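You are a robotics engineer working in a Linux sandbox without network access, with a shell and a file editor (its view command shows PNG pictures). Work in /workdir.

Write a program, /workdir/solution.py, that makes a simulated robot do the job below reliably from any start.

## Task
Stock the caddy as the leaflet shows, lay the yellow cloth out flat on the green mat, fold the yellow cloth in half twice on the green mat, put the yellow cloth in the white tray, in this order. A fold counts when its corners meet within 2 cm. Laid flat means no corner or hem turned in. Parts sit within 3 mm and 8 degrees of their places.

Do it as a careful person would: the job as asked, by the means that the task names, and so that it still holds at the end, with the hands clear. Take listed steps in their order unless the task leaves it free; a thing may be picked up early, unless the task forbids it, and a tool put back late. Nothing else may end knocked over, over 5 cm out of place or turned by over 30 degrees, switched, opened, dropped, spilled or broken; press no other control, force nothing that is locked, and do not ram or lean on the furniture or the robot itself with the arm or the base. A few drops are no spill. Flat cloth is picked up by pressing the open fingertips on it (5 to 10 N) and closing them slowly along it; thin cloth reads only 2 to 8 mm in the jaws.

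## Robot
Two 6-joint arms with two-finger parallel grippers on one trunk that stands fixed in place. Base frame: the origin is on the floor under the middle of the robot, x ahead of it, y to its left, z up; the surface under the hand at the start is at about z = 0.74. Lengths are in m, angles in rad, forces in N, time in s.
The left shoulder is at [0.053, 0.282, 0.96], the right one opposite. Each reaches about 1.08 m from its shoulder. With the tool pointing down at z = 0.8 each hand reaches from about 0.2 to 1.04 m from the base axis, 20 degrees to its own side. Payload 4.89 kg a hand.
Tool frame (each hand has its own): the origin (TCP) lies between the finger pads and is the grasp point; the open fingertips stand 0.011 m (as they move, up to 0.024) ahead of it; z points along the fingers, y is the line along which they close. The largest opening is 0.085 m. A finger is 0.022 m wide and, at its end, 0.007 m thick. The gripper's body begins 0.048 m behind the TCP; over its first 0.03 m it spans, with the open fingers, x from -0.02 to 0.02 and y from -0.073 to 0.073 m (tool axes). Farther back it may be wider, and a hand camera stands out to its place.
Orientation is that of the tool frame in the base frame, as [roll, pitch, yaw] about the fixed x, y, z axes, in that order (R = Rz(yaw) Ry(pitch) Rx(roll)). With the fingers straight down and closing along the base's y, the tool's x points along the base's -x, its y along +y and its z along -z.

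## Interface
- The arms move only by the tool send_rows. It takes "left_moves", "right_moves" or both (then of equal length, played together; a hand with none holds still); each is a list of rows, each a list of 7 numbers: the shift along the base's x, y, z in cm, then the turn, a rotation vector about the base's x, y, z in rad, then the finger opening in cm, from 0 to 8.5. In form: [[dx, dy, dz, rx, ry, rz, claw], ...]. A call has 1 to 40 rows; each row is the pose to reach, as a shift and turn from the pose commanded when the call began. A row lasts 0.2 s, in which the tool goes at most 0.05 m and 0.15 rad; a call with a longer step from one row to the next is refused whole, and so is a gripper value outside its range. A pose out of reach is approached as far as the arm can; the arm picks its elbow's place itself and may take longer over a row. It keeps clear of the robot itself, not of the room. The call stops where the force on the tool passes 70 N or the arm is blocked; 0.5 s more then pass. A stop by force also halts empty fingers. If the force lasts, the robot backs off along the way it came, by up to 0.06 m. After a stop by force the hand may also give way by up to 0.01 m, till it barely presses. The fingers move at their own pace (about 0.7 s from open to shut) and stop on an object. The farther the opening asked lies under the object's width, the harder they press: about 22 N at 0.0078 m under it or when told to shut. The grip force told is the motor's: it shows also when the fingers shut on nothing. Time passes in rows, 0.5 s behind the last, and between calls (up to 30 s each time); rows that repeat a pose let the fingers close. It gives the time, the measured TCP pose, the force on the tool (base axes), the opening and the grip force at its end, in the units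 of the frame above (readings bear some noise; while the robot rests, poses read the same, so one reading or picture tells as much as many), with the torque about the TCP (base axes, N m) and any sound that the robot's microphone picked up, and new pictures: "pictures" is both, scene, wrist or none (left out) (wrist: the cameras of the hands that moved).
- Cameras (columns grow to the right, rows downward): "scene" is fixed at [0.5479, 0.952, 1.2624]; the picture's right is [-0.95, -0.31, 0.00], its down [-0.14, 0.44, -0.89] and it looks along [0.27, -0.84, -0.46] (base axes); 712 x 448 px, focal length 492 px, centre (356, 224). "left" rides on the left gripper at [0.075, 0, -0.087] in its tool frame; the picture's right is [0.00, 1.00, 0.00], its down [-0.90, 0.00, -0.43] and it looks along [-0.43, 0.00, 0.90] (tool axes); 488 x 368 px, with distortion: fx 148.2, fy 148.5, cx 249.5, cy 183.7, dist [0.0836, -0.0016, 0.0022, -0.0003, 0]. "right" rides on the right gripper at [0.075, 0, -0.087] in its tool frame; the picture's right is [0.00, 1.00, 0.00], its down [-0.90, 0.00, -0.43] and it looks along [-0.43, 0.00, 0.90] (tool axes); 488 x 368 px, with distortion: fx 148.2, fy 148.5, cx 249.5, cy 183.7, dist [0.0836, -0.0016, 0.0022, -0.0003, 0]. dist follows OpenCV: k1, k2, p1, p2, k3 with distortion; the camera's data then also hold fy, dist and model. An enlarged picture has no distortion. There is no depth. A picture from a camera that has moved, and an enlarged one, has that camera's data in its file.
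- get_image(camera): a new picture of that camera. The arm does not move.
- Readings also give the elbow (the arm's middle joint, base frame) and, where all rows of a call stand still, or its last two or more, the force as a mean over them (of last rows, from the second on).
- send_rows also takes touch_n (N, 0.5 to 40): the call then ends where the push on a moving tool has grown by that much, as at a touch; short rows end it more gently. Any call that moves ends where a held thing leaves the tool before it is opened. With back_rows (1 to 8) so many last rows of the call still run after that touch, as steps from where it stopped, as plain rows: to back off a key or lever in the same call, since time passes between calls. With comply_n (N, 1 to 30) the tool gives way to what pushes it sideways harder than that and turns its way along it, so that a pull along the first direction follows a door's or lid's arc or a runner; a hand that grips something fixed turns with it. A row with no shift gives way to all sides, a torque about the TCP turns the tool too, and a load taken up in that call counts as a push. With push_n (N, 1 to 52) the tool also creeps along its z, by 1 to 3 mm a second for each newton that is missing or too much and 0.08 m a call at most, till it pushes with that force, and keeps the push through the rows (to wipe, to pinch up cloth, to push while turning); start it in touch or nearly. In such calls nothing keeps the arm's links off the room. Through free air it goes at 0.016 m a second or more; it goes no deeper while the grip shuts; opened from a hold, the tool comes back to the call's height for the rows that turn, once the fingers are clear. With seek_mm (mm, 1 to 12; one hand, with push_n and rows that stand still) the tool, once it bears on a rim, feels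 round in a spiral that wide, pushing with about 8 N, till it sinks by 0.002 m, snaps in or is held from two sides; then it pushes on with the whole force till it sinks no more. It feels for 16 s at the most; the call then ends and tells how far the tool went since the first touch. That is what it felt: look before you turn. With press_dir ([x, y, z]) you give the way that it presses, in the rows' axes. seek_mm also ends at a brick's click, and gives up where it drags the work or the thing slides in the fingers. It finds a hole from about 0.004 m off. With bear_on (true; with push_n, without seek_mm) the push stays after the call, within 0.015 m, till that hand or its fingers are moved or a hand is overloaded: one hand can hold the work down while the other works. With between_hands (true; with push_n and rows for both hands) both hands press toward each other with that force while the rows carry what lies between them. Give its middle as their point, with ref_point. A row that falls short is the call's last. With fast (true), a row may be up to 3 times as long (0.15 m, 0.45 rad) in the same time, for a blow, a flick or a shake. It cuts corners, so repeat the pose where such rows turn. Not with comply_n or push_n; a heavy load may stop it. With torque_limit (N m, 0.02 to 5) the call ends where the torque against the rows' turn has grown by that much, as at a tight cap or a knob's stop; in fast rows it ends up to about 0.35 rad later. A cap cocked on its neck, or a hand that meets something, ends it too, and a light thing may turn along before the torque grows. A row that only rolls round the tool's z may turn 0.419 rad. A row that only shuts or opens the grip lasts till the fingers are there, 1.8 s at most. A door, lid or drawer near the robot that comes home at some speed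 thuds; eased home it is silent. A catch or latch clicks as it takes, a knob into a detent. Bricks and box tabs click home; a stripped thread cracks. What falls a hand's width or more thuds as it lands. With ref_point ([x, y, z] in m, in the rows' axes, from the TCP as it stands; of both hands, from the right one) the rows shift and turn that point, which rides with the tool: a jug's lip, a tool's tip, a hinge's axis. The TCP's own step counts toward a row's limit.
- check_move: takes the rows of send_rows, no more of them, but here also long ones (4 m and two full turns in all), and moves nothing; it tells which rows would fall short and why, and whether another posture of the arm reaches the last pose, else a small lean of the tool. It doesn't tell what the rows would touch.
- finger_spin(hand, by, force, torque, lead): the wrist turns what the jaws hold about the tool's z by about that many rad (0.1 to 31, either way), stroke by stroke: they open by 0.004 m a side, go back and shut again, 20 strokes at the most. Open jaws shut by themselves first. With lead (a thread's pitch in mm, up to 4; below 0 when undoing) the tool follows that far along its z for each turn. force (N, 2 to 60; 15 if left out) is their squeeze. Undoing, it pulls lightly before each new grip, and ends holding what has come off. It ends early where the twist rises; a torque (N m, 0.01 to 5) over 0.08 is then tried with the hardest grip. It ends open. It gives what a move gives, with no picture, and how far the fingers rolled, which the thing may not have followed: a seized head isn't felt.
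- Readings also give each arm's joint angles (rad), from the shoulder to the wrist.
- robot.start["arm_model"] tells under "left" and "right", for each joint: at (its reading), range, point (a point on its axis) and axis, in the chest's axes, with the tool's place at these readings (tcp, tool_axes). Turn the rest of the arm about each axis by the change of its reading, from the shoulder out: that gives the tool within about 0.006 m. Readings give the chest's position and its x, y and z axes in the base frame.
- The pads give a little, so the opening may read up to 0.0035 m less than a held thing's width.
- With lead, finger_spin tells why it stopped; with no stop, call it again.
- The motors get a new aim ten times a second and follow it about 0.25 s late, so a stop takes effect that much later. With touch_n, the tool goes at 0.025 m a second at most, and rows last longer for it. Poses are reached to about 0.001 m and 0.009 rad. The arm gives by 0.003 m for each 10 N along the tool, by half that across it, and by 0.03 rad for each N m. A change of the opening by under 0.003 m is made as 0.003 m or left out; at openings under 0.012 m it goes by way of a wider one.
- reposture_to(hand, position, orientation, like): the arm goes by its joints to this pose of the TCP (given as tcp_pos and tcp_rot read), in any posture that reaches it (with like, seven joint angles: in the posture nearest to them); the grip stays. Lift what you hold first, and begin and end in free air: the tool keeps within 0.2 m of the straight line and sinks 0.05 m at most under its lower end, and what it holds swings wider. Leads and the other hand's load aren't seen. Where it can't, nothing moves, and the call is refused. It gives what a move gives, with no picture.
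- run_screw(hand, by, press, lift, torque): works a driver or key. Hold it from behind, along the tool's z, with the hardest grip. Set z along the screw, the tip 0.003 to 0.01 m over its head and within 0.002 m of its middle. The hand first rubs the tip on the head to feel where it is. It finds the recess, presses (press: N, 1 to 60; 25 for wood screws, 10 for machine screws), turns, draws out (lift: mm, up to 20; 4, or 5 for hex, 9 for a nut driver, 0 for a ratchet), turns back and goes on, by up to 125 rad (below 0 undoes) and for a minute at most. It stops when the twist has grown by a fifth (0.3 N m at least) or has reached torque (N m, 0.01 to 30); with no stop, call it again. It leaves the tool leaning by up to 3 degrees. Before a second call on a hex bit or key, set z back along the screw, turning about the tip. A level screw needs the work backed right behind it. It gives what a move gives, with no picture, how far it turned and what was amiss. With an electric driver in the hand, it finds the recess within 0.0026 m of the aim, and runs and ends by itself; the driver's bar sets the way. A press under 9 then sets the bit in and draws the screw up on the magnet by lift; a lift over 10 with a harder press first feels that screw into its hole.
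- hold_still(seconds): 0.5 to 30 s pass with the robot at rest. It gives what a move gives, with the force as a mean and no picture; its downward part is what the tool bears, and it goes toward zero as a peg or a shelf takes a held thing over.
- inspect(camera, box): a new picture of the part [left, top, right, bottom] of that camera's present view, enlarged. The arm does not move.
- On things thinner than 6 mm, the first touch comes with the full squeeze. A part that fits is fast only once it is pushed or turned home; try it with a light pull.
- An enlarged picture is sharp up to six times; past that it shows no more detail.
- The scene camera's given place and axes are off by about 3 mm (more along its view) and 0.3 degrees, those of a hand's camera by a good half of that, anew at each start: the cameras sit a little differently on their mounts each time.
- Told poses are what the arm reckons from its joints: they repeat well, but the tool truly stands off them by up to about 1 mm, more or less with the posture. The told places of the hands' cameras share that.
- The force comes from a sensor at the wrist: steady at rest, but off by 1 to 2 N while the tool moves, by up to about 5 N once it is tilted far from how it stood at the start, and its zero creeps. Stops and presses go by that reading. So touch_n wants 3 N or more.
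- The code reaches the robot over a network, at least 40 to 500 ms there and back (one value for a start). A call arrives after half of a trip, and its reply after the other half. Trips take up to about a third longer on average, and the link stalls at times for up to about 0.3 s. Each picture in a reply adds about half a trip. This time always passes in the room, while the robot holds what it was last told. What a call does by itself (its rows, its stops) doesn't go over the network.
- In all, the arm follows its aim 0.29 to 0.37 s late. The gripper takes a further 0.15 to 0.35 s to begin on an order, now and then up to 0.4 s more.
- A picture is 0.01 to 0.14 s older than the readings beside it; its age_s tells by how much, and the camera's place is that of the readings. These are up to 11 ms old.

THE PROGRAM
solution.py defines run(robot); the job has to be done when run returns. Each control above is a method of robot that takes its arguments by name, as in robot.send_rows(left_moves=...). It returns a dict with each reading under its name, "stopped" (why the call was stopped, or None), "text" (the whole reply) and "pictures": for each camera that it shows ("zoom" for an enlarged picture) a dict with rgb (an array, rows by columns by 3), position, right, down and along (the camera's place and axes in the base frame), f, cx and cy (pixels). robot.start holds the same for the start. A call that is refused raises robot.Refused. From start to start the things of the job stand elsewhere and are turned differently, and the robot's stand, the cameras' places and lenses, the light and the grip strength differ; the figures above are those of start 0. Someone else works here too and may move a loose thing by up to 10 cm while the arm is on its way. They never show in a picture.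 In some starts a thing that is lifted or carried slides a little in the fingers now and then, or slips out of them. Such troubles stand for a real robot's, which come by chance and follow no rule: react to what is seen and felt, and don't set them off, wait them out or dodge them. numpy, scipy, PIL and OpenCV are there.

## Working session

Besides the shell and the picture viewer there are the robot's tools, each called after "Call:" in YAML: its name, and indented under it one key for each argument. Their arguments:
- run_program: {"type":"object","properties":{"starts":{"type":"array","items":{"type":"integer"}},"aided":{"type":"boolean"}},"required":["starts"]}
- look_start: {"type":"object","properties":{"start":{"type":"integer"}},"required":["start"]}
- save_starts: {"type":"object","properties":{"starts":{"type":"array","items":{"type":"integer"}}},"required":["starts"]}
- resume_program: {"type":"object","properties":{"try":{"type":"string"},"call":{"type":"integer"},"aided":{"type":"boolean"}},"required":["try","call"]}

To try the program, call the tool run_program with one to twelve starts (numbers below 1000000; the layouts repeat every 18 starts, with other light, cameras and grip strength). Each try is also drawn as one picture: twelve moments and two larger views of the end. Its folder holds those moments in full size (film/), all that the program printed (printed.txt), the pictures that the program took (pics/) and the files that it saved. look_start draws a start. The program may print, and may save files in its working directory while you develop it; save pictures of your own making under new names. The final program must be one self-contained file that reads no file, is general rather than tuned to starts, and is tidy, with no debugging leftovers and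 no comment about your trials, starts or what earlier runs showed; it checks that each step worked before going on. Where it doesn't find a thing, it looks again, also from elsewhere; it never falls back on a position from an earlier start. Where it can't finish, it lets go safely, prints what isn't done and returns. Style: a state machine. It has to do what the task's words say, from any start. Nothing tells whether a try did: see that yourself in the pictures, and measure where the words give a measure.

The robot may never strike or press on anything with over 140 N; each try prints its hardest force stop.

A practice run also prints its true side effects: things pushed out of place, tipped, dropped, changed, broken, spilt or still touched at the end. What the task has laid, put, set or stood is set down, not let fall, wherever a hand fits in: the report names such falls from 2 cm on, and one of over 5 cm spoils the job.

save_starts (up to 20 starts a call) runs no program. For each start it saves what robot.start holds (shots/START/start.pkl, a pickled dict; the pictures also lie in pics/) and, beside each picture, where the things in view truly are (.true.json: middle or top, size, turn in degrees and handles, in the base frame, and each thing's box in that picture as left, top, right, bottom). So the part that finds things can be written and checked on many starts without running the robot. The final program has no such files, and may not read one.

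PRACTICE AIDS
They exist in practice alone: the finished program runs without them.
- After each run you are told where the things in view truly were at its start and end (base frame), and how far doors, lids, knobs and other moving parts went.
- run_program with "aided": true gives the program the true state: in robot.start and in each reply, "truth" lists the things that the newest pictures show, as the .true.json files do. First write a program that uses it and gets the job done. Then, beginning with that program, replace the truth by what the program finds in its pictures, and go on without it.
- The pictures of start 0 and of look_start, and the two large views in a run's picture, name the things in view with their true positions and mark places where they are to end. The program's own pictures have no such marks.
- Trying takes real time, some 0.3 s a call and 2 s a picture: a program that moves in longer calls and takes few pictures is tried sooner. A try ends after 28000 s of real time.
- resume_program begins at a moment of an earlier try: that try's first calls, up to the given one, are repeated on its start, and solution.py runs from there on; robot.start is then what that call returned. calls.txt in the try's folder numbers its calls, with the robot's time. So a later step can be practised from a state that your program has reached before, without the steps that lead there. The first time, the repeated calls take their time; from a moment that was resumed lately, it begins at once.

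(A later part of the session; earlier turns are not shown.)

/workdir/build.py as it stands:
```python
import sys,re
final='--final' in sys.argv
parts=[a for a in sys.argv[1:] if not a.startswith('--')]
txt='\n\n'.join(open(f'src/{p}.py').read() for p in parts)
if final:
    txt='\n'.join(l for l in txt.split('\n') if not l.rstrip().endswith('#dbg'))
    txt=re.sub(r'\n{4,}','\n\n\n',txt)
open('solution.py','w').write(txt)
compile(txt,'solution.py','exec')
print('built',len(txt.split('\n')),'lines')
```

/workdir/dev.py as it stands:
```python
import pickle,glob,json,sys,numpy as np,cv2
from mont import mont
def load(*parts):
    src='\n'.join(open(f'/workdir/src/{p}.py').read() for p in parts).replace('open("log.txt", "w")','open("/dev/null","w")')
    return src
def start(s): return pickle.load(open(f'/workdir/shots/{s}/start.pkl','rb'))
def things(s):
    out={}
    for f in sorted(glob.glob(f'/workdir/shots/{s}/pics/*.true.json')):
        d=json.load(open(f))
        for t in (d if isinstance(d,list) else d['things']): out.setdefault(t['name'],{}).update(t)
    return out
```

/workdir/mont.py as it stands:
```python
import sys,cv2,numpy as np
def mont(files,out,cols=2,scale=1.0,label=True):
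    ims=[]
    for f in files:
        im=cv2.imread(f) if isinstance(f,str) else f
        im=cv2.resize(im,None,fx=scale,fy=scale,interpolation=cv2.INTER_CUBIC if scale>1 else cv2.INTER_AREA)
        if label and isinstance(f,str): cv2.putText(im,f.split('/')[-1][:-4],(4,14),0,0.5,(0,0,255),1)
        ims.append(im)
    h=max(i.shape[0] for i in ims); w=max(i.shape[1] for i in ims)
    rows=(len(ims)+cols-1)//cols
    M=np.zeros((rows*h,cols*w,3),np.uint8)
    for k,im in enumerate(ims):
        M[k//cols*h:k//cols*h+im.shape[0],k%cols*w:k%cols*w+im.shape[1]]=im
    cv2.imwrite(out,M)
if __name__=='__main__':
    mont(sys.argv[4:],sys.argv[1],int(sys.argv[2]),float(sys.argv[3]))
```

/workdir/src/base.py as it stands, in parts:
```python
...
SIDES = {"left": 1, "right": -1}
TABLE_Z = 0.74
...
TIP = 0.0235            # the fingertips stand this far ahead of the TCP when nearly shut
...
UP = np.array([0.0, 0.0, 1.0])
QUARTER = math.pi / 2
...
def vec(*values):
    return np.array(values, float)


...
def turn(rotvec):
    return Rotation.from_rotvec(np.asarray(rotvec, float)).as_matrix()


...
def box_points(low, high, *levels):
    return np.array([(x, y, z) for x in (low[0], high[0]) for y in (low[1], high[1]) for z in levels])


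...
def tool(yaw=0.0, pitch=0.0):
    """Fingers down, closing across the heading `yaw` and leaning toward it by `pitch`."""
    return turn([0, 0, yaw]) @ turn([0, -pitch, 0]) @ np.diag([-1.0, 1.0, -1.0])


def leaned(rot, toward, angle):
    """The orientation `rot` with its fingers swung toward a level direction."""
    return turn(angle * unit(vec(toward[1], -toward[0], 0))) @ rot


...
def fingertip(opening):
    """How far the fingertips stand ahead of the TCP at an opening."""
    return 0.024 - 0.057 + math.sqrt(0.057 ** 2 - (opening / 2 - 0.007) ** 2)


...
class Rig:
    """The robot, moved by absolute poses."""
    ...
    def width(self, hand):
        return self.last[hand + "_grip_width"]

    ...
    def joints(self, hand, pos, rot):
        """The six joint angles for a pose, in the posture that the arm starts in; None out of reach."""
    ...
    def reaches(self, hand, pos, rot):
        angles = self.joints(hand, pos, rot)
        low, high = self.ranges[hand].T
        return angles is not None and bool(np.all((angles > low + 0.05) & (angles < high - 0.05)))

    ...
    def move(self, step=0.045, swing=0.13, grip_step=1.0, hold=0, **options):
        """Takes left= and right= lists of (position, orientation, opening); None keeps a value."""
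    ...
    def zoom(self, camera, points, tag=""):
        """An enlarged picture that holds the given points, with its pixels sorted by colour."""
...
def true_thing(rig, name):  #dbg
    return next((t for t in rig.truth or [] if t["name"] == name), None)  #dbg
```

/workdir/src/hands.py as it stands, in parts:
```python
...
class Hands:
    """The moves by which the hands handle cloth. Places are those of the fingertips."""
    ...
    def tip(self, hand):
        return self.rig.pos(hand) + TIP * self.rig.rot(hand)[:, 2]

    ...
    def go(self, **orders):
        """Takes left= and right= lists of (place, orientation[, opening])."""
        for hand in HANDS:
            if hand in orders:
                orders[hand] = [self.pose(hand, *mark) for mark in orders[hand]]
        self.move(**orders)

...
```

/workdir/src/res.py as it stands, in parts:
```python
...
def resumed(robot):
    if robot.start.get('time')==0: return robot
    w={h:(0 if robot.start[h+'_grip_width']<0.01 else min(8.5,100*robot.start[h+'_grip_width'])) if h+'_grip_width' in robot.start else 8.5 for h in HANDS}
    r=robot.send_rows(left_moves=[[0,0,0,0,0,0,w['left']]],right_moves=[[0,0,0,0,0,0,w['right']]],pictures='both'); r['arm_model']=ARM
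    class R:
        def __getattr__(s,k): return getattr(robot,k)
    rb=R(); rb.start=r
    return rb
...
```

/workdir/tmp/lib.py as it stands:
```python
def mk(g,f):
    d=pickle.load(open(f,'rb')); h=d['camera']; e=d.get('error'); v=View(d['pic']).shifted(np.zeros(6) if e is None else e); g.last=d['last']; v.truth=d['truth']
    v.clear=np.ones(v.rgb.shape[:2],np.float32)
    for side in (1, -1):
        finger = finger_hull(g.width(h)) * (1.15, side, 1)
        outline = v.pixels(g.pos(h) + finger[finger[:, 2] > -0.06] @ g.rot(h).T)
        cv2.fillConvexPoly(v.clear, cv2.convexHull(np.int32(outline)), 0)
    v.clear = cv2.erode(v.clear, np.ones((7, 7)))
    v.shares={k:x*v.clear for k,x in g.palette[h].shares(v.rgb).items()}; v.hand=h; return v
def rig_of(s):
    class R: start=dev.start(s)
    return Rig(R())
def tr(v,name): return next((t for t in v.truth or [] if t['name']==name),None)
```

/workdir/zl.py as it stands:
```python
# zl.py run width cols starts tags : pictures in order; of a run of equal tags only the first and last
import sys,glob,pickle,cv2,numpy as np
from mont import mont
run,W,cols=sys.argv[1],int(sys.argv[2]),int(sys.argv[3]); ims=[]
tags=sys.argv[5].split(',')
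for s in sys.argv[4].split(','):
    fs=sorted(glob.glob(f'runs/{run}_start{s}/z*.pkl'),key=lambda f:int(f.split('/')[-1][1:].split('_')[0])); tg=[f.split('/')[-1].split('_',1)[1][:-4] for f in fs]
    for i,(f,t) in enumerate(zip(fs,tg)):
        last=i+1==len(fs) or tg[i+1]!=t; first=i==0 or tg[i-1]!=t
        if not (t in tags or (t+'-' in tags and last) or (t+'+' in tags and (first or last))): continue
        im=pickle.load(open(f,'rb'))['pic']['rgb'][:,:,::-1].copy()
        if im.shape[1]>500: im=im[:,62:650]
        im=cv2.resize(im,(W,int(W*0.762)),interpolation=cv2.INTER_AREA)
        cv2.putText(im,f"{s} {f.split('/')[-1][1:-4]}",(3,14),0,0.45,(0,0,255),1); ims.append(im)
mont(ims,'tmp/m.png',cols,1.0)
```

View /workdir/tmp/m.png

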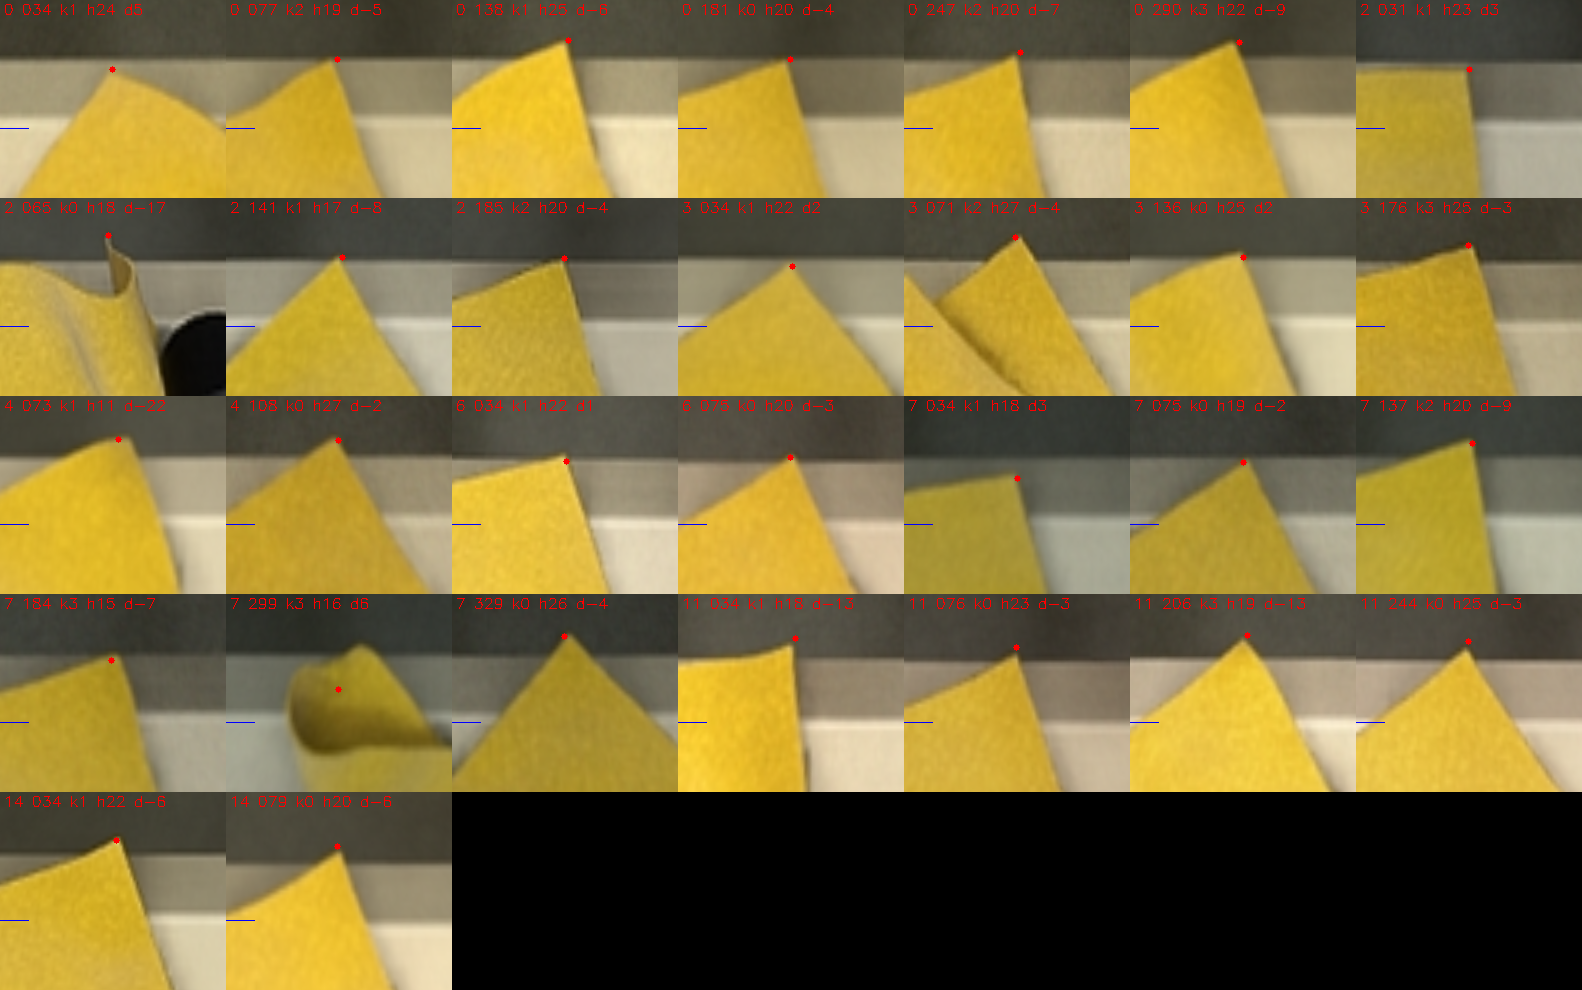

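```bash
cd /workdir && python3 zl.py 037 375 4 4,6,14 fold1,fold2,tow,tray; ls runs/037_start14 | grep -v pkl
```

```text
calls.txt
film
film.png
log.txt
pics
printed.txt
solution.py
```

View /workdir/tmp/m.png

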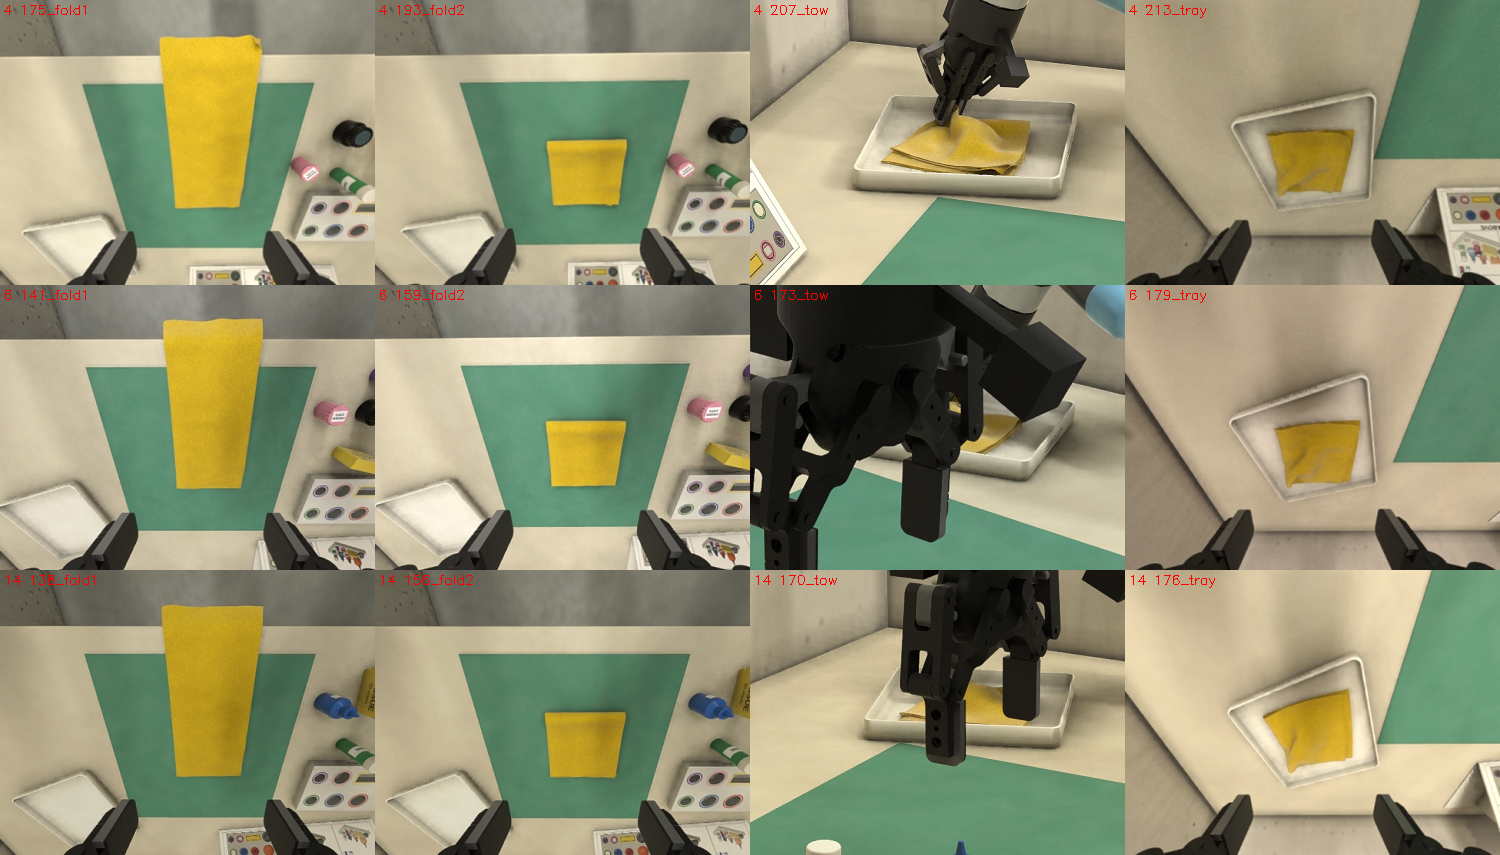

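```bash
cd /workdir && cat src/res.py; cat > tmp/g4.py <<'E'
import dev,pickle,glob,numpy as np,cv2,re
exec(dev.load('base','colour','sight')); exec(open('tmp/lib.py').read())
g=rig_of(0)
for hand,yaw,splay,ys in (('left',QUARTER,0,(-0.04,0.05,0.15)),('right',QUARTER,0,(-0.1,0,0.12)),('left',-QUARTER,0.15,(0.0,0.15)),('right',QUARTER,0.15,(-0.25,-0.1))):
  for E in (0.595,0.645):
    for y in ys:
        ok=[]
        for lean in np.arange(1.0,2.3,0.1):
            rot=turn(-SIDES[hand]*splay*UP)@leaned(tool(yaw),(1,0),lean)
            if all(g.reaches(hand,vec(E-0.005,y,z)-TIP*rot[:,2],rot) for z in (0.72,0.77)): ok.append(round(lean,1))
        rot=turn(-SIDES[hand]*splay*UP)@leaned(tool(yaw),(1,0),1.5)
        print(hand,yaw>0,E,y,ok[-1] if ok else None,np.round(g.joints(hand,vec(E-0.005,y,0.74)-TIP*rot[:,2],rot),2))
E
python3 - < tmp/g4.py; sed -n 68,80p runs/037_start4/calls.txt | cut -c1-150
```

```text
ARM={'left': {'at': [0.29444, 0.16633, 0.0, 1.68686, 1.85371, 1.5708, 0.29426], 'range': [[-2.96706, 2.96706], [-1.65806, 1.95477], [0.0, 0.0], [0.03491, 2.86234], [-1.15192, 4.76475], [-2.96706, 2.96706], [-3.05433, 3.05433]], 'point': [[0.06, 0.42, 0.0], [0.0199, 0.2879, 0.0], [0.0199, 0.2879, 0.0], [0.1253, 0.3929, 0.4191], [0.4856, 0.2836, 0.3099], [0.4487, 0.1621, 0.3099], [0.5444, 0.133, 0.2099]], 'axis': [[0.0, 0.0, -1.0], [0.2903, 0.9569, 0.0], [0.0, 0.0, 0.0], [0.2903, 0.9569, 0.0], [-0.2903, -0.9569, 0.0], [0.9569, -0.2903, 0.0003], [-0.0003, 0.0001, 1.0]], 'slides': [False, False, False, False, False, False, False], 'tcp': [0.5445, 0.133, 0.0678], 'tool_axes': [[-1.0, 0.0002, -0.0003], [0.0002, 1.0, -0.0001], [0.0003, -0.0001, -1.0]]}, 'right': {'at': [-0.02234, 0.09582, 0.0, 1.85075, 1.94622, 1.57115, -0.02321], 'range': [[-2.96706, 2.96706], [-1.65806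, 1.95477], [0.0, 0.0], [0.03491, 2.86234], [-1.15192, 4.76475], [-2.96706, 2.96706], [-3.05433, 3.05433]], 'point': [[0.06, -0.42, 0.0], [0.0631, -0.282, 0.0], [0.0631, -0.282, 0.0], [0.1008, -0.4139, 0.4231], [0.4654, -0.4221, 0.2792], [0.4682, -0.2951, 0.2792], [0.5681, -0.2974, 0.1792]], 'axis': [[0.0, 0.0, 1.0], [0.0224, 0.9998, 0.0], [0.0, 0.0, 0.0], [0.0224, 0.9998, 0.0], [-0.0224, -0.9998, 0.0], [-0.9998, 0.0224, 0.0002], [-0.0002, -0.0003, -1.0]], 'slides': [False, False, False, False, False, False, False], 'tcp': [0.5681, -0.2974, 0.0372], 'tool_axes': [[-1.0, -0.0009, 0.0002], [-0.0009, 1.0, -0.0003], [-0.0002, -0.0003, -1.0]]}}
def resumed(robot):
    if robot.start.get('time')==0: return robot
    w={h:(0 if robot.start[h+'_grip_width']<0.01 else min(8.5,100*robot.start[h+'_grip_width'])) if h+'_grip_width' in robot.start else 8.5 for h in HANDS}
    r=robot.send_rows(left_moves=[[0,0,0,0,0,0,w['left']]],right_moves=[[0,0,0,0,0,0,w['right']]],pictures='both'); r['arm_model']=ARM
    class R:
        def __getattr__(s,k): return getattr(robot,k)
    rb=R(); rb.start=r
    return rb
def gaps(w,tag):
    c=np.array(w.truth['own_corners']); d=sorted(round(1000*length(c[i]-c[j])) for i in range(4) for j in range(i))
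    log('RES',tag,d,w.truth['lies_open']); print(tag,d); return d
left True 0.595 -0.04 1.8 [-0.79  1.38  1.54  4.39  2.36 -1.64]
left True 0.595 0.05 1.6 [-0.65  1.36  1.76  4.6   2.22 -1.62]
left True 0.595 0.15 1.3 [-0.43  1.37  1.95  4.81  2.   -1.6 ]
left True 0.645 -0.04 1.9 [-0.73  1.39  1.45  4.32  2.3  -1.63]
left True 0.645 0.05 1.6 [-0.59  1.36  1.67  4.52  2.16 -1.62]
left True 0.645 0.15 1.4 [-0.38  1.36  1.86  4.71  1.95 -1.6 ]
right True 0.595 -0.1 1.4 [ 0.55  1.36  1.86  4.71  2.12 -1.53]
right True 0.595 0 1.7 [ 0.73  1.36  1.64  4.48  2.3  -1.51]
right True 0.595 0.12 2.0 [ 0.89  1.43  1.31  4.2   2.46 -1.48]
right True 0.645 -0.1 1.5 [ 0.49  1.36  1.77  4.62  2.06 -1.53]
right True 0.645 0 1.8 [ 0.67  1.38  1.56  4.41  2.24 -1.51]
right True 0.645 0.12 1.9 [ 0.83  1.46  1.21  4.14  2.39 -1.49]
left False 0.595 0.0 1.6 [-0.66  1.36  1.73  4.57  2.08  1.53]
left False 0.595 0.15 1.3 [-0.32  1.38  2.01  4.89  1.74  1.56]
left False 0.645 0.0 1.7 [-0.6   1.36  1.64  4.5   2.02  1.54]
left False 0.645 0.15 1.4 [-0.28  1.36  1.92  4.78  1.7   1.56]
right True 0.595 -0.25 1.1 [-0.01  1.44  2.13  5.07  1.41 -1.58]
right True 0.595 -0.1 1.4 [ 0.46  1.37  1.93  4.79  1.88 -1.55]
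right True 0.645 -0.25 1.2 [-0.01  1.39  2.03  4.92  1.41 -1.58]
right True 0.645 -0.1 1.5 [ 0.4   1.36  1.84  4.69  1.82 -1.55]
68 114.2 s send_rows
69 115.3 s send_rows
70 115.4 s inspect
71 116.5 s send_rows
72 117.6 s send_rows
73 117.7 s inspect
74 121.1 s send_rows
75 123.3 s send_rows
76 125.7 s send_rows
77 127.5 s send_rows
78 127.5 s inspect
79 128.6 s send_rows
80 130.7 s send_rows
```

```bash
cd /workdir && cat > src/exp25.py <<'E'
def run(robot):
    rig = Rig(resumed(robot)); hands = Hands(rig); rig.grip['right'] = 0
    E, y, hand = 0.5945, 0.003, 'left'
    def see(tag):
        t = vec(E - 0.01, y, 0.735)
        rig.zoom(hand, box_points(t[:2] - 0.035, t[:2] + 0.035, 0.71, 0.76), tag)
        c = true_thing(rig, 'yellow cloth')
        if c:
            P = np.array(c['own_corners']); p = P[P[:, 0].argmin()]
            print(tag, round(1000 * (E - p[0])), round(1000 * (p[2] - 0.741)), rig.width(hand), end=' | ')
    rot = leaned(tool(QUARTER), (1, 0), 1.5)
    upward = rot[:, 1] * np.sign(rot[2, 1])
    def low(*marks, **o):
        hands.move(**{hand: [(vec(E - g, y, z) + upward * op / 2 - rot[:, 2] * fingertip(op), rot, op) for g, z, op in marks]}, **o)
    hands.go(left=[(vec(E - 0.06, y, 0.82), leaned(tool(QUARTER), (1, 0), 0.7), 0.065)])
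    low((0.06, 0.75, 0.065), (0.045, 0.70, 0.065), hold=2); see('start')
    low((0.004, 0.70, 0.065), hold=2); see('under')
    low((0.004, 0.714, 0.065), (0.028, 0.738, 0.065), step=0.008, hold=2); see('comb1')
    low((0.03, 0.712, 0.065), (0.004, 0.712, 0.065), hold=2); see('free1')
    low((0.004, 0.724, 0.065), (0.03, 0.752, 0.065), step=0.008, hold=2); see('comb2')
    low((0.04, 0.75, 0.065), (0.04, 0.712, 0.065), (0.004, 0.712, 0.065), hold=2); see('free2')
    low((0.005, 0.74, 0.055), step=0.012, hold=2); see('lifted')
    low((0.005, 0.741, 0.03), (0.005, 0.741, 0.012), (0.005, 0.741, 0.0), hold=2); see('grip')
    low((0.005, 0.741, 0.03), (0.005, 0.715, 0.055), hold=2); see('let')
    low((0.005, 0.74, 0.055), step=0.012, hold=2)
    low((0.005, 0.741, 0.03), (0.005, 0.741, 0.012), (0.005, 0.741, 0.0), hold=25); see('grip5s')
    low((0.005, 0.741, 0.03), (0.005, 0.715, 0.055), hold=2); see('let')
    low((0.005, 0.715, 0.055), hold=30); see('later')
E
python3 build.py base colour sight hands res exp25
```

```text
built 697 lines
```

Call:
resume_program:
  try: "037_start4"
  call: 73
  aided: true

```text
start 4: the program ran to its end; ended at 159 s after 27 calls; force stops 0; side effects: optics cloth is still touched; picture: runs/038_start4/film.png
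truly, at the start (base frame, m): air blower middle [0.719, 0.278, 0.802], turned -97.0 degrees; acetone dropper middle [0.621, 0.379, 0.785], turned -100.0 degrees; alcohol dropper middle [0.65, 0.483, 0.785], turned 34.0 degrees; swab tube middle [0.785, 0.213, 0.787], turned 52.0 degrees; inspection loupe middle [0.705, 0.195, 0.763], turned -122.0 degrees; lens tissue pack middle [0.751, 0.44, 0.771], turned -11.0 degrees; finger cot tub middle [0.765, 0.13, 0.765], turned -42.0 degrees; lens brush middle [0.629, 0.302, 0.786], turned -92.0 degrees; yellow cloth middle [0.708, -0.403, 0.758], its own corners [[0.668, -0.313, 0.741], [0.75, -0.349, 0.743], [0.763, -0.375, 0.75], [0.599, -0.436, 0.741]], 27% lying open; green mat top [0.82, -0.07, 0.742], turned -90.0 degrees; white tray top [1.015, -0.374, 0.744], turned -79.0 degrees
truly, at the end (base frame, m): air blower middle [0.719, 0.278, 0.802], turned -97.0 degrees; acetone dropper middle [0.621, 0.379, 0.785], turned -100.0 degrees; alcohol dropper middle [0.65, 0.483, 0.785], turned 34.0 degrees; swab tube middle [0.785, 0.213, 0.787], turned 52.0 degrees; inspection loupe middle [0.705, 0.195, 0.763], turned -122.0 degrees; lens tissue pack middle [0.751, 0.44, 0.771], turned -11.0 degrees; finger cot tub middle [0.765, 0.13, 0.765], turned -42.0 degrees; lens brush middle [0.629, 0.302, 0.786], turned -92.0 degrees; yellow cloth middle [0.737, -0.076, 0.756], its own corners [[0.649, -0.083, 0.743], [0.581, 0.001, 0.725], [0.71, -0.027, 0.743], [0.88, -0.07, 0.745]], 35% lying open; green mat top [0.82, -0.07, 0.742], turned -90.0 degrees; white tray middle [1.015, -0.374, 0.752], turned -79.0 degrees; leaflet middle [1.179, 0.116, 0.873], turned -89.0 degrees; cleaning caddy middle [0.89, 0.29,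 0.754], turned -90.0 degrees
start 12 -22 0.0653 | under 12 -22 0.0653 | comb1 13 -22 0.0653 | free1 13 -22 0.0653 | comb2 15 -19 0.0653 | free2 15 -19 0.0653 | lifted 19 1 0.0552 | grip 16 1 0.0019 | let 15 -15 0.0557 | grip5s 15 1 0.0016 | let 14 -16 0.0547 | later 14 -16 0.0547 |
```

```bash
cd /workdir; python3 zl.py 038 375 4 4 start,under,comb1,free1,comb2,free2,lifted,grip,let,grip5s,later
```

```text
(no output)
```

View /workdir/tmp/m.png

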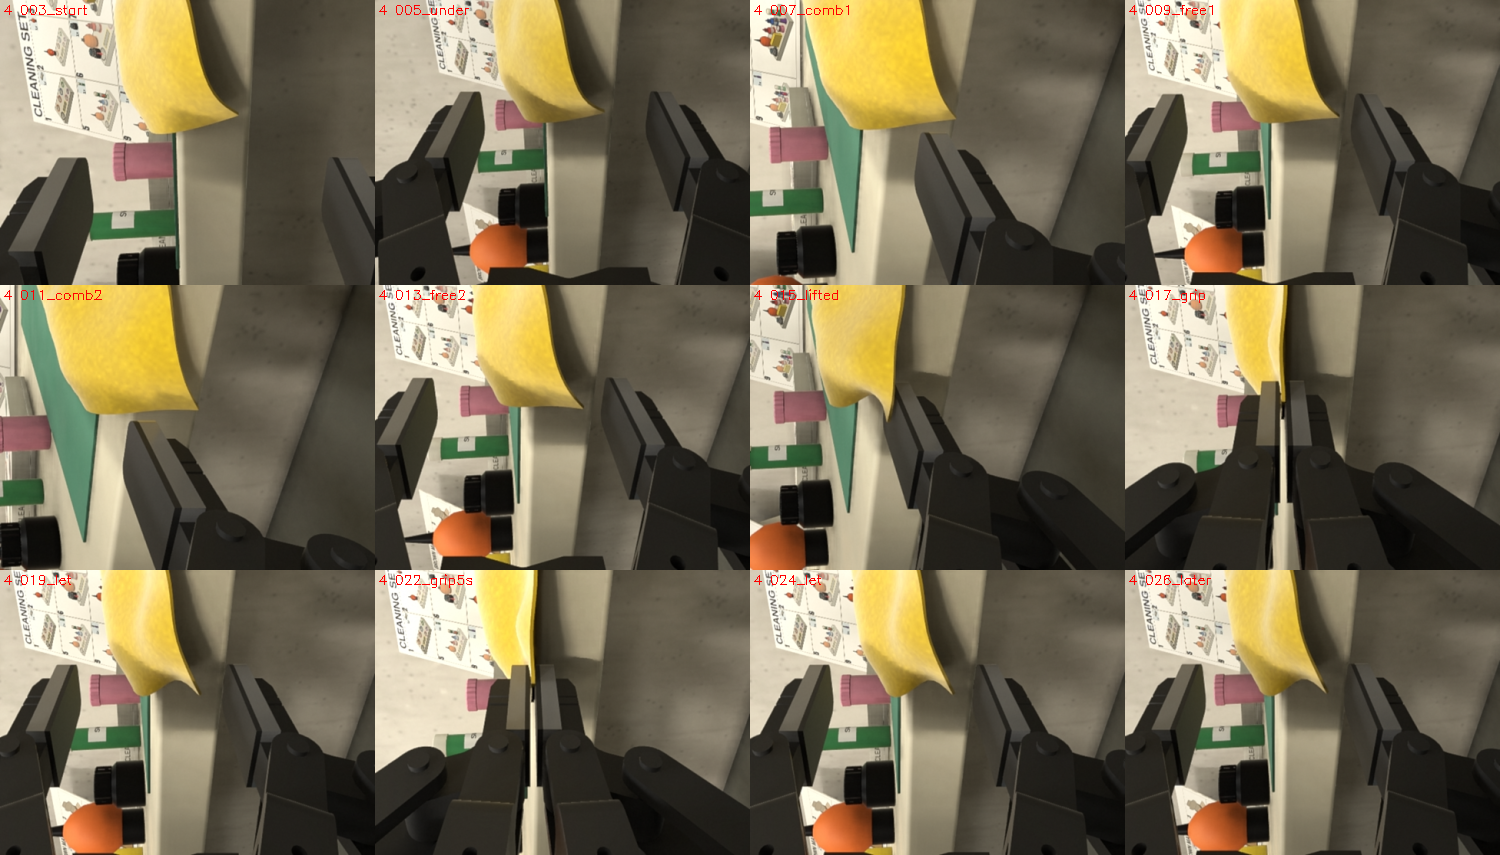

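```bash
cd /workdir && python3 - <<'E'
s=open('src/exp25.py').read()
head=s[:s.index("    low((0.06, 0.75")]
head=head.replace("hand = 0.5945, 0.003, 'left'","hand = 0.5945, 0.003, 'left'")
open('src/exp26.py','w').write(head+'''    low((0.06, 0.75, 0.065), (0.045, 0.70, 0.065), (0.004, 0.70, 0.065), (0.004, 0.718, 0.055), hold=1); see('under')
    low((0.011, 0.732, 0.035), step=0.006, hold=1); see('comb1')
    low((0.017, 0.738, 0.014), step=0.006, hold=1); see('comb2')
    low((0.02, 0.741, 0.0), hold=2); see('grip')
    low((0.02, 0.741, 0.03), (0.02, 0.715, 0.055), hold=2); see('let')
    low((0.004, 0.715, 0.055), (0.004, 0.725, 0.045), hold=1)
    low((0.015, 0.738, 0.014), step=0.006, hold=1); see('comb2')
    low((0.018, 0.741, 0.0), hold=2); see('grip')
    low((0.018, 0.741, 0.03), (0.018, 0.715, 0.055), hold=2); see('let')
''')
E
python3 build.py base colour sight hands res exp26
```

```text
built 693 lines
```

Call:
resume_program:
  try: "037_start4"
  call: 73
  aided: true

```text
start 4: the program ran to its end; ended at 139 s after 19 calls; force stops 0; side effects: optics cloth is still touched; picture: runs/039_start4/film.png
truly, at the start (base frame, m): air blower middle [0.719, 0.278, 0.802], turned -97.0 degrees; acetone dropper middle [0.621, 0.379, 0.785], turned -100.0 degrees; alcohol dropper middle [0.65, 0.483, 0.785], turned 34.0 degrees; swab tube middle [0.785, 0.213, 0.787], turned 52.0 degrees; inspection loupe middle [0.705, 0.195, 0.763], turned -122.0 degrees; lens tissue pack middle [0.751, 0.44, 0.771], turned -11.0 degrees; finger cot tub middle [0.765, 0.13, 0.765], turned -42.0 degrees; lens brush middle [0.629, 0.302, 0.786], turned -92.0 degrees; yellow cloth middle [0.708, -0.403, 0.758], its own corners [[0.668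, -0.313, 0.741], [0.75, -0.349, 0.743], [0.763, -0.375, 0.75], [0.599, -0.436, 0.741]], 27% lying open; green mat top [0.82, -0.07, 0.742], turned -90.0 degrees; white tray top [1.015, -0.374, 0.744], turned -79.0 degrees
truly, at the end (base frame, m): air blower middle [0.719, 0.278, 0.802], turned -97.0 degrees; acetone dropper middle [0.621, 0.379, 0.785], turned -100.0 degrees; alcohol dropper middle [0.65, 0.483, 0.785], turned 34.0 degrees; swab tube middle [0.785, 0.213, 0.787], turned 52.0 degrees; inspection loupe middle [0.705, 0.195, 0.763], turned -122.0 degrees; lens tissue pack middle [0.751, 0.44, 0.771], turned -11.0 degrees; finger cot tub middle [0.765, 0.13, 0.765], turned -42.0 degrees; lens brush middle [0.629, 0.302, 0.786], turned -92.0 degrees; yellow cloth middle [0.737, -0.076, 0.756], its own corners [[0.649, -0.083, 0.743], [0.579, -0.002, 0.722], [0.71, -0.027, 0.743], [0.88, -0.07, 0.745]], 35% lying open; green mat top [0.82, -0.07, 0.742], turned -90.0 degrees; white tray middle [1.015, -0.374, 0.752], turned -79.0 degrees; leaflet middle [1.179, 0.116, 0.873], turned -89.0 degrees; cleaning caddy middle [0.89, 0.29, 0.754], turned -90.0 degrees
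under 12 -22 0.0552 | comb1 18 -7 0.0352 | comb2 25 -1 0.0144 | grip 28 0 0.0016 | let 16 -19 0.0552 | comb2 27 -1 0.0141 | grip 28 1 0.0013 | let 16 -19 0.0544 |
```

```bash
cd /workdir; python3 zl.py 039 375 4 4 start,under,comb1,free1,comb2,free2,lifted,grip,let,grip5s,later
```

```text
(no output)
```

View /workdir/tmp/m.png

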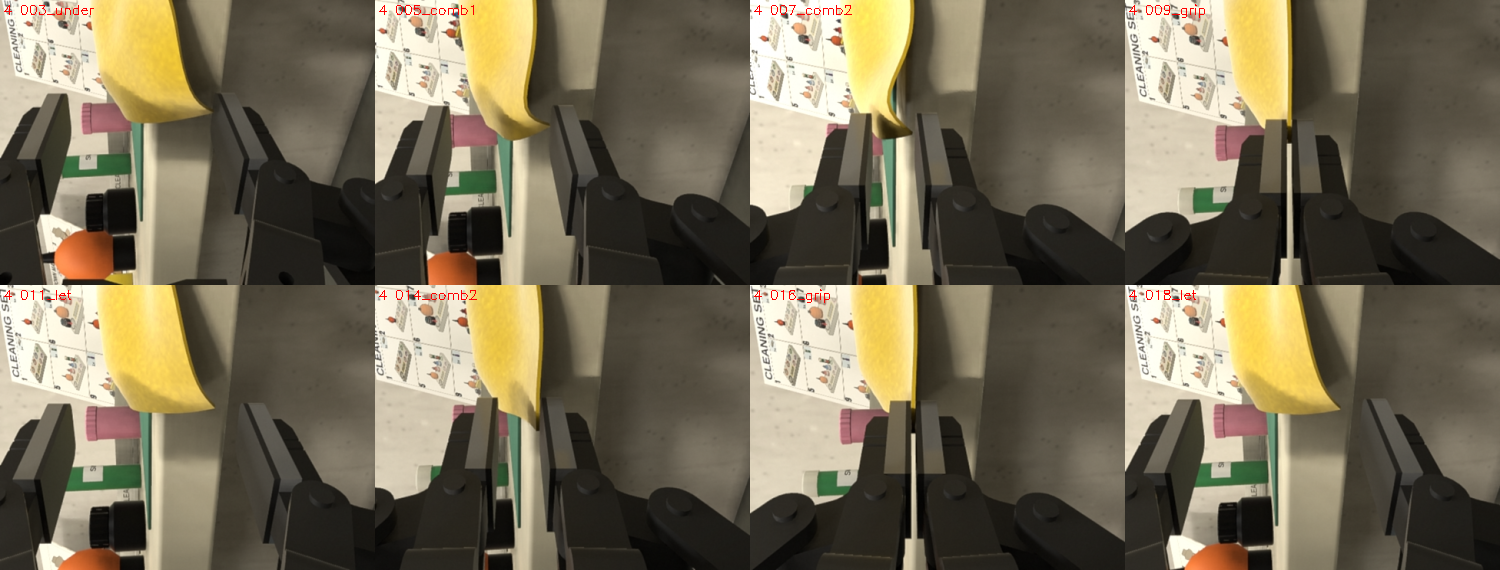

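```bash
cd /workdir && grep -o 'l:\[[^]]*\] F\[[^]]*\]' runs/039_start4/log.txt | sed -n 3,8p; python3 - <<'E'
s=open('src/exp25.py').read()
head=s[:s.index("    low((0.06, 0.75")]
head=head.replace("    rot = leaned(tool(QUARTER), (1, 0), 1.5)\n    upward = rot[:, 1] * np.sign(rot[2, 1])\n    def low(*marks, **o):\n","    def low(*marks, lean=1.5, **o):\n        rot = leaned(tool(QUARTER), (1, 0), lean); upward = rot[:, 1] * np.sign(rot[2, 1])\n")
open('src/exp26.py','w').write(head+'''    low((0.05, 0.75, 0.065), (0.045, 0.698, 0.065), (0.007, 0.698, 0.065), lean=1.1)
    low((0.007, TABLE_Z, 0.055), step=0.012, hold=1, lean=1.1); see('lifted')
    low((0.007, 0.741, 0.03), (0.007, 0.741, 0.012), (0.007, 0.741, 0.0), hold=2, lean=1.1); see('grip')
    low((0.007, 0.741, 0.03), (0.007, 0.71, 0.055), hold=2, lean=1.1); see('let')
    for _ in range(2):
        low((0.004, 0.71, 0.055), hold=1)
        low((0.004, 0.738, 0.035), step=0.008, hold=1); see('lifted')
        low((0.016, 0.74, 0.012), step=0.004, hold=1); see('comb2')
        low((0.018, 0.741, 0.0), hold=2); see('grip')
        low((0.018, 0.741, 0.03), (0.018, 0.71, 0.055), hold=2); see('let')
    for _ in range(3):
        hands.go(right=[(hands.tip('right') + (0.012, -0.002, 0), rig.rot('right'))], hold=1); see('later')
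''')
E
python3 build.py base colour sight hands res exp26
```

```text
l:[0.5619, 0.0031, 0.7512] F[0.2, 0.8, -3.5]
l:[0.554, 0.0028, 0.7473] F[-0.1, 1.0, -2.9]
l:[0.5509, 0.0027, 0.7425] F[-0.7, 0.2, -2.4]
l:[0.5569, 0.0038, 0.7439] F[-0.1, 0.0, -2.7]
l:[0.5704, 0.0028, 0.749] F[-0.7, 0.8, -2.6]
l:[0.5556, 0.003, 0.7469] F[-0.4, 0.5, -3.0]
built 695 lines
```

Call:
resume_program:
  try: "037_start4"
  call: 73
  aided: true

```text
start 4: the program ran to its end; ended at 152 s after 33 calls; force stops 0; side effects: optics cloth is still touched; picture: runs/040_start4/film.png
truly, at the start (base frame, m): air blower middle [0.719, 0.278, 0.802], turned -97.0 degrees; acetone dropper middle [0.621, 0.379, 0.785], turned -100.0 degrees; alcohol dropper middle [0.65, 0.483, 0.785], turned 34.0 degrees; swab tube middle [0.785, 0.213, 0.787], turned 52.0 degrees; inspection loupe middle [0.705, 0.195, 0.763], turned -122.0 degrees; lens tissue pack middle [0.751, 0.44, 0.771], turned -11.0 degrees; finger cot tub middle [0.765, 0.13, 0.765], turned -42.0 degrees; lens brush middle [0.629, 0.302, 0.786], turned -92.0 degrees; yellow cloth middle [0.708, -0.403, 0.758], its own corners [[0.668, -0.313, 0.741], [0.75, -0.349, 0.743], [0.763, -0.375, 0.75], [0.599, -0.436, 0.741]], 27% lying open; green mat top [0.82, -0.07, 0.742], turned -90.0 degrees; white tray top [1.015, -0.374, 0.744], turned -79.0 degrees
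truly, at the end (base frame, m): air blower middle [0.719, 0.278, 0.802], turned -97.0 degrees; acetone dropper middle [0.621, 0.379, 0.785], turned -100.0 degrees; alcohol dropper middle [0.65, 0.483, 0.785], turned 34.0 degrees; swab tube middle [0.785, 0.213, 0.787], turned 52.0 degrees; inspection loupe middle [0.705, 0.195, 0.763], turned -122.0 degrees; lens tissue pack middle [0.751, 0.44, 0.771], turned -11.0 degrees; finger cot tub middle [0.765, 0.13, 0.765], turned -42.0 degrees; lens brush middle [0.629, 0.302, 0.786], turned -92.0 degrees; yellow cloth middle [0.774, -0.082, 0.756], its own corners [[0.685, -0.089, 0.743], [0.605, -0.003, 0.741], [0.746, -0.034, 0.743], [0.916, -0.075, 0.745]], 35% lying open; green mat top [0.82, -0.07, 0.742], turned -90.0 degrees; white tray middle [1.015, -0.374, 0.752], turned -79.0 degrees; leaflet middle [1.179, 0.116, 0.873], turned -89.0 degrees; cleaning caddy middle [0.89, 0.29, 0.754], turned -90.0 degrees
lifted 12 3 0.0544 | grip 10 2 0.0019 | let 5 -14 0.0547 | lifted 8 -1 0.0352 | comb2 12 -5 0.012 | grip 12 -1 0.0013 | let 5 -15 0.0547 | lifted 7 -1 0.0347 | comb2 12 -4 0.0125 | grip 11 -1 0.0013 | let 5 -14 0.0552 | later 1 -10 0.0552 | later 2 -1 0.0552 | later -10 0 0.0552 |
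```

```bash
cd /workdir; python3 zl.py 040 300 5 4 start,under,comb1,free1,comb2,free2,lifted,grip,let,grip5s,later
```

```text
(no output)
```

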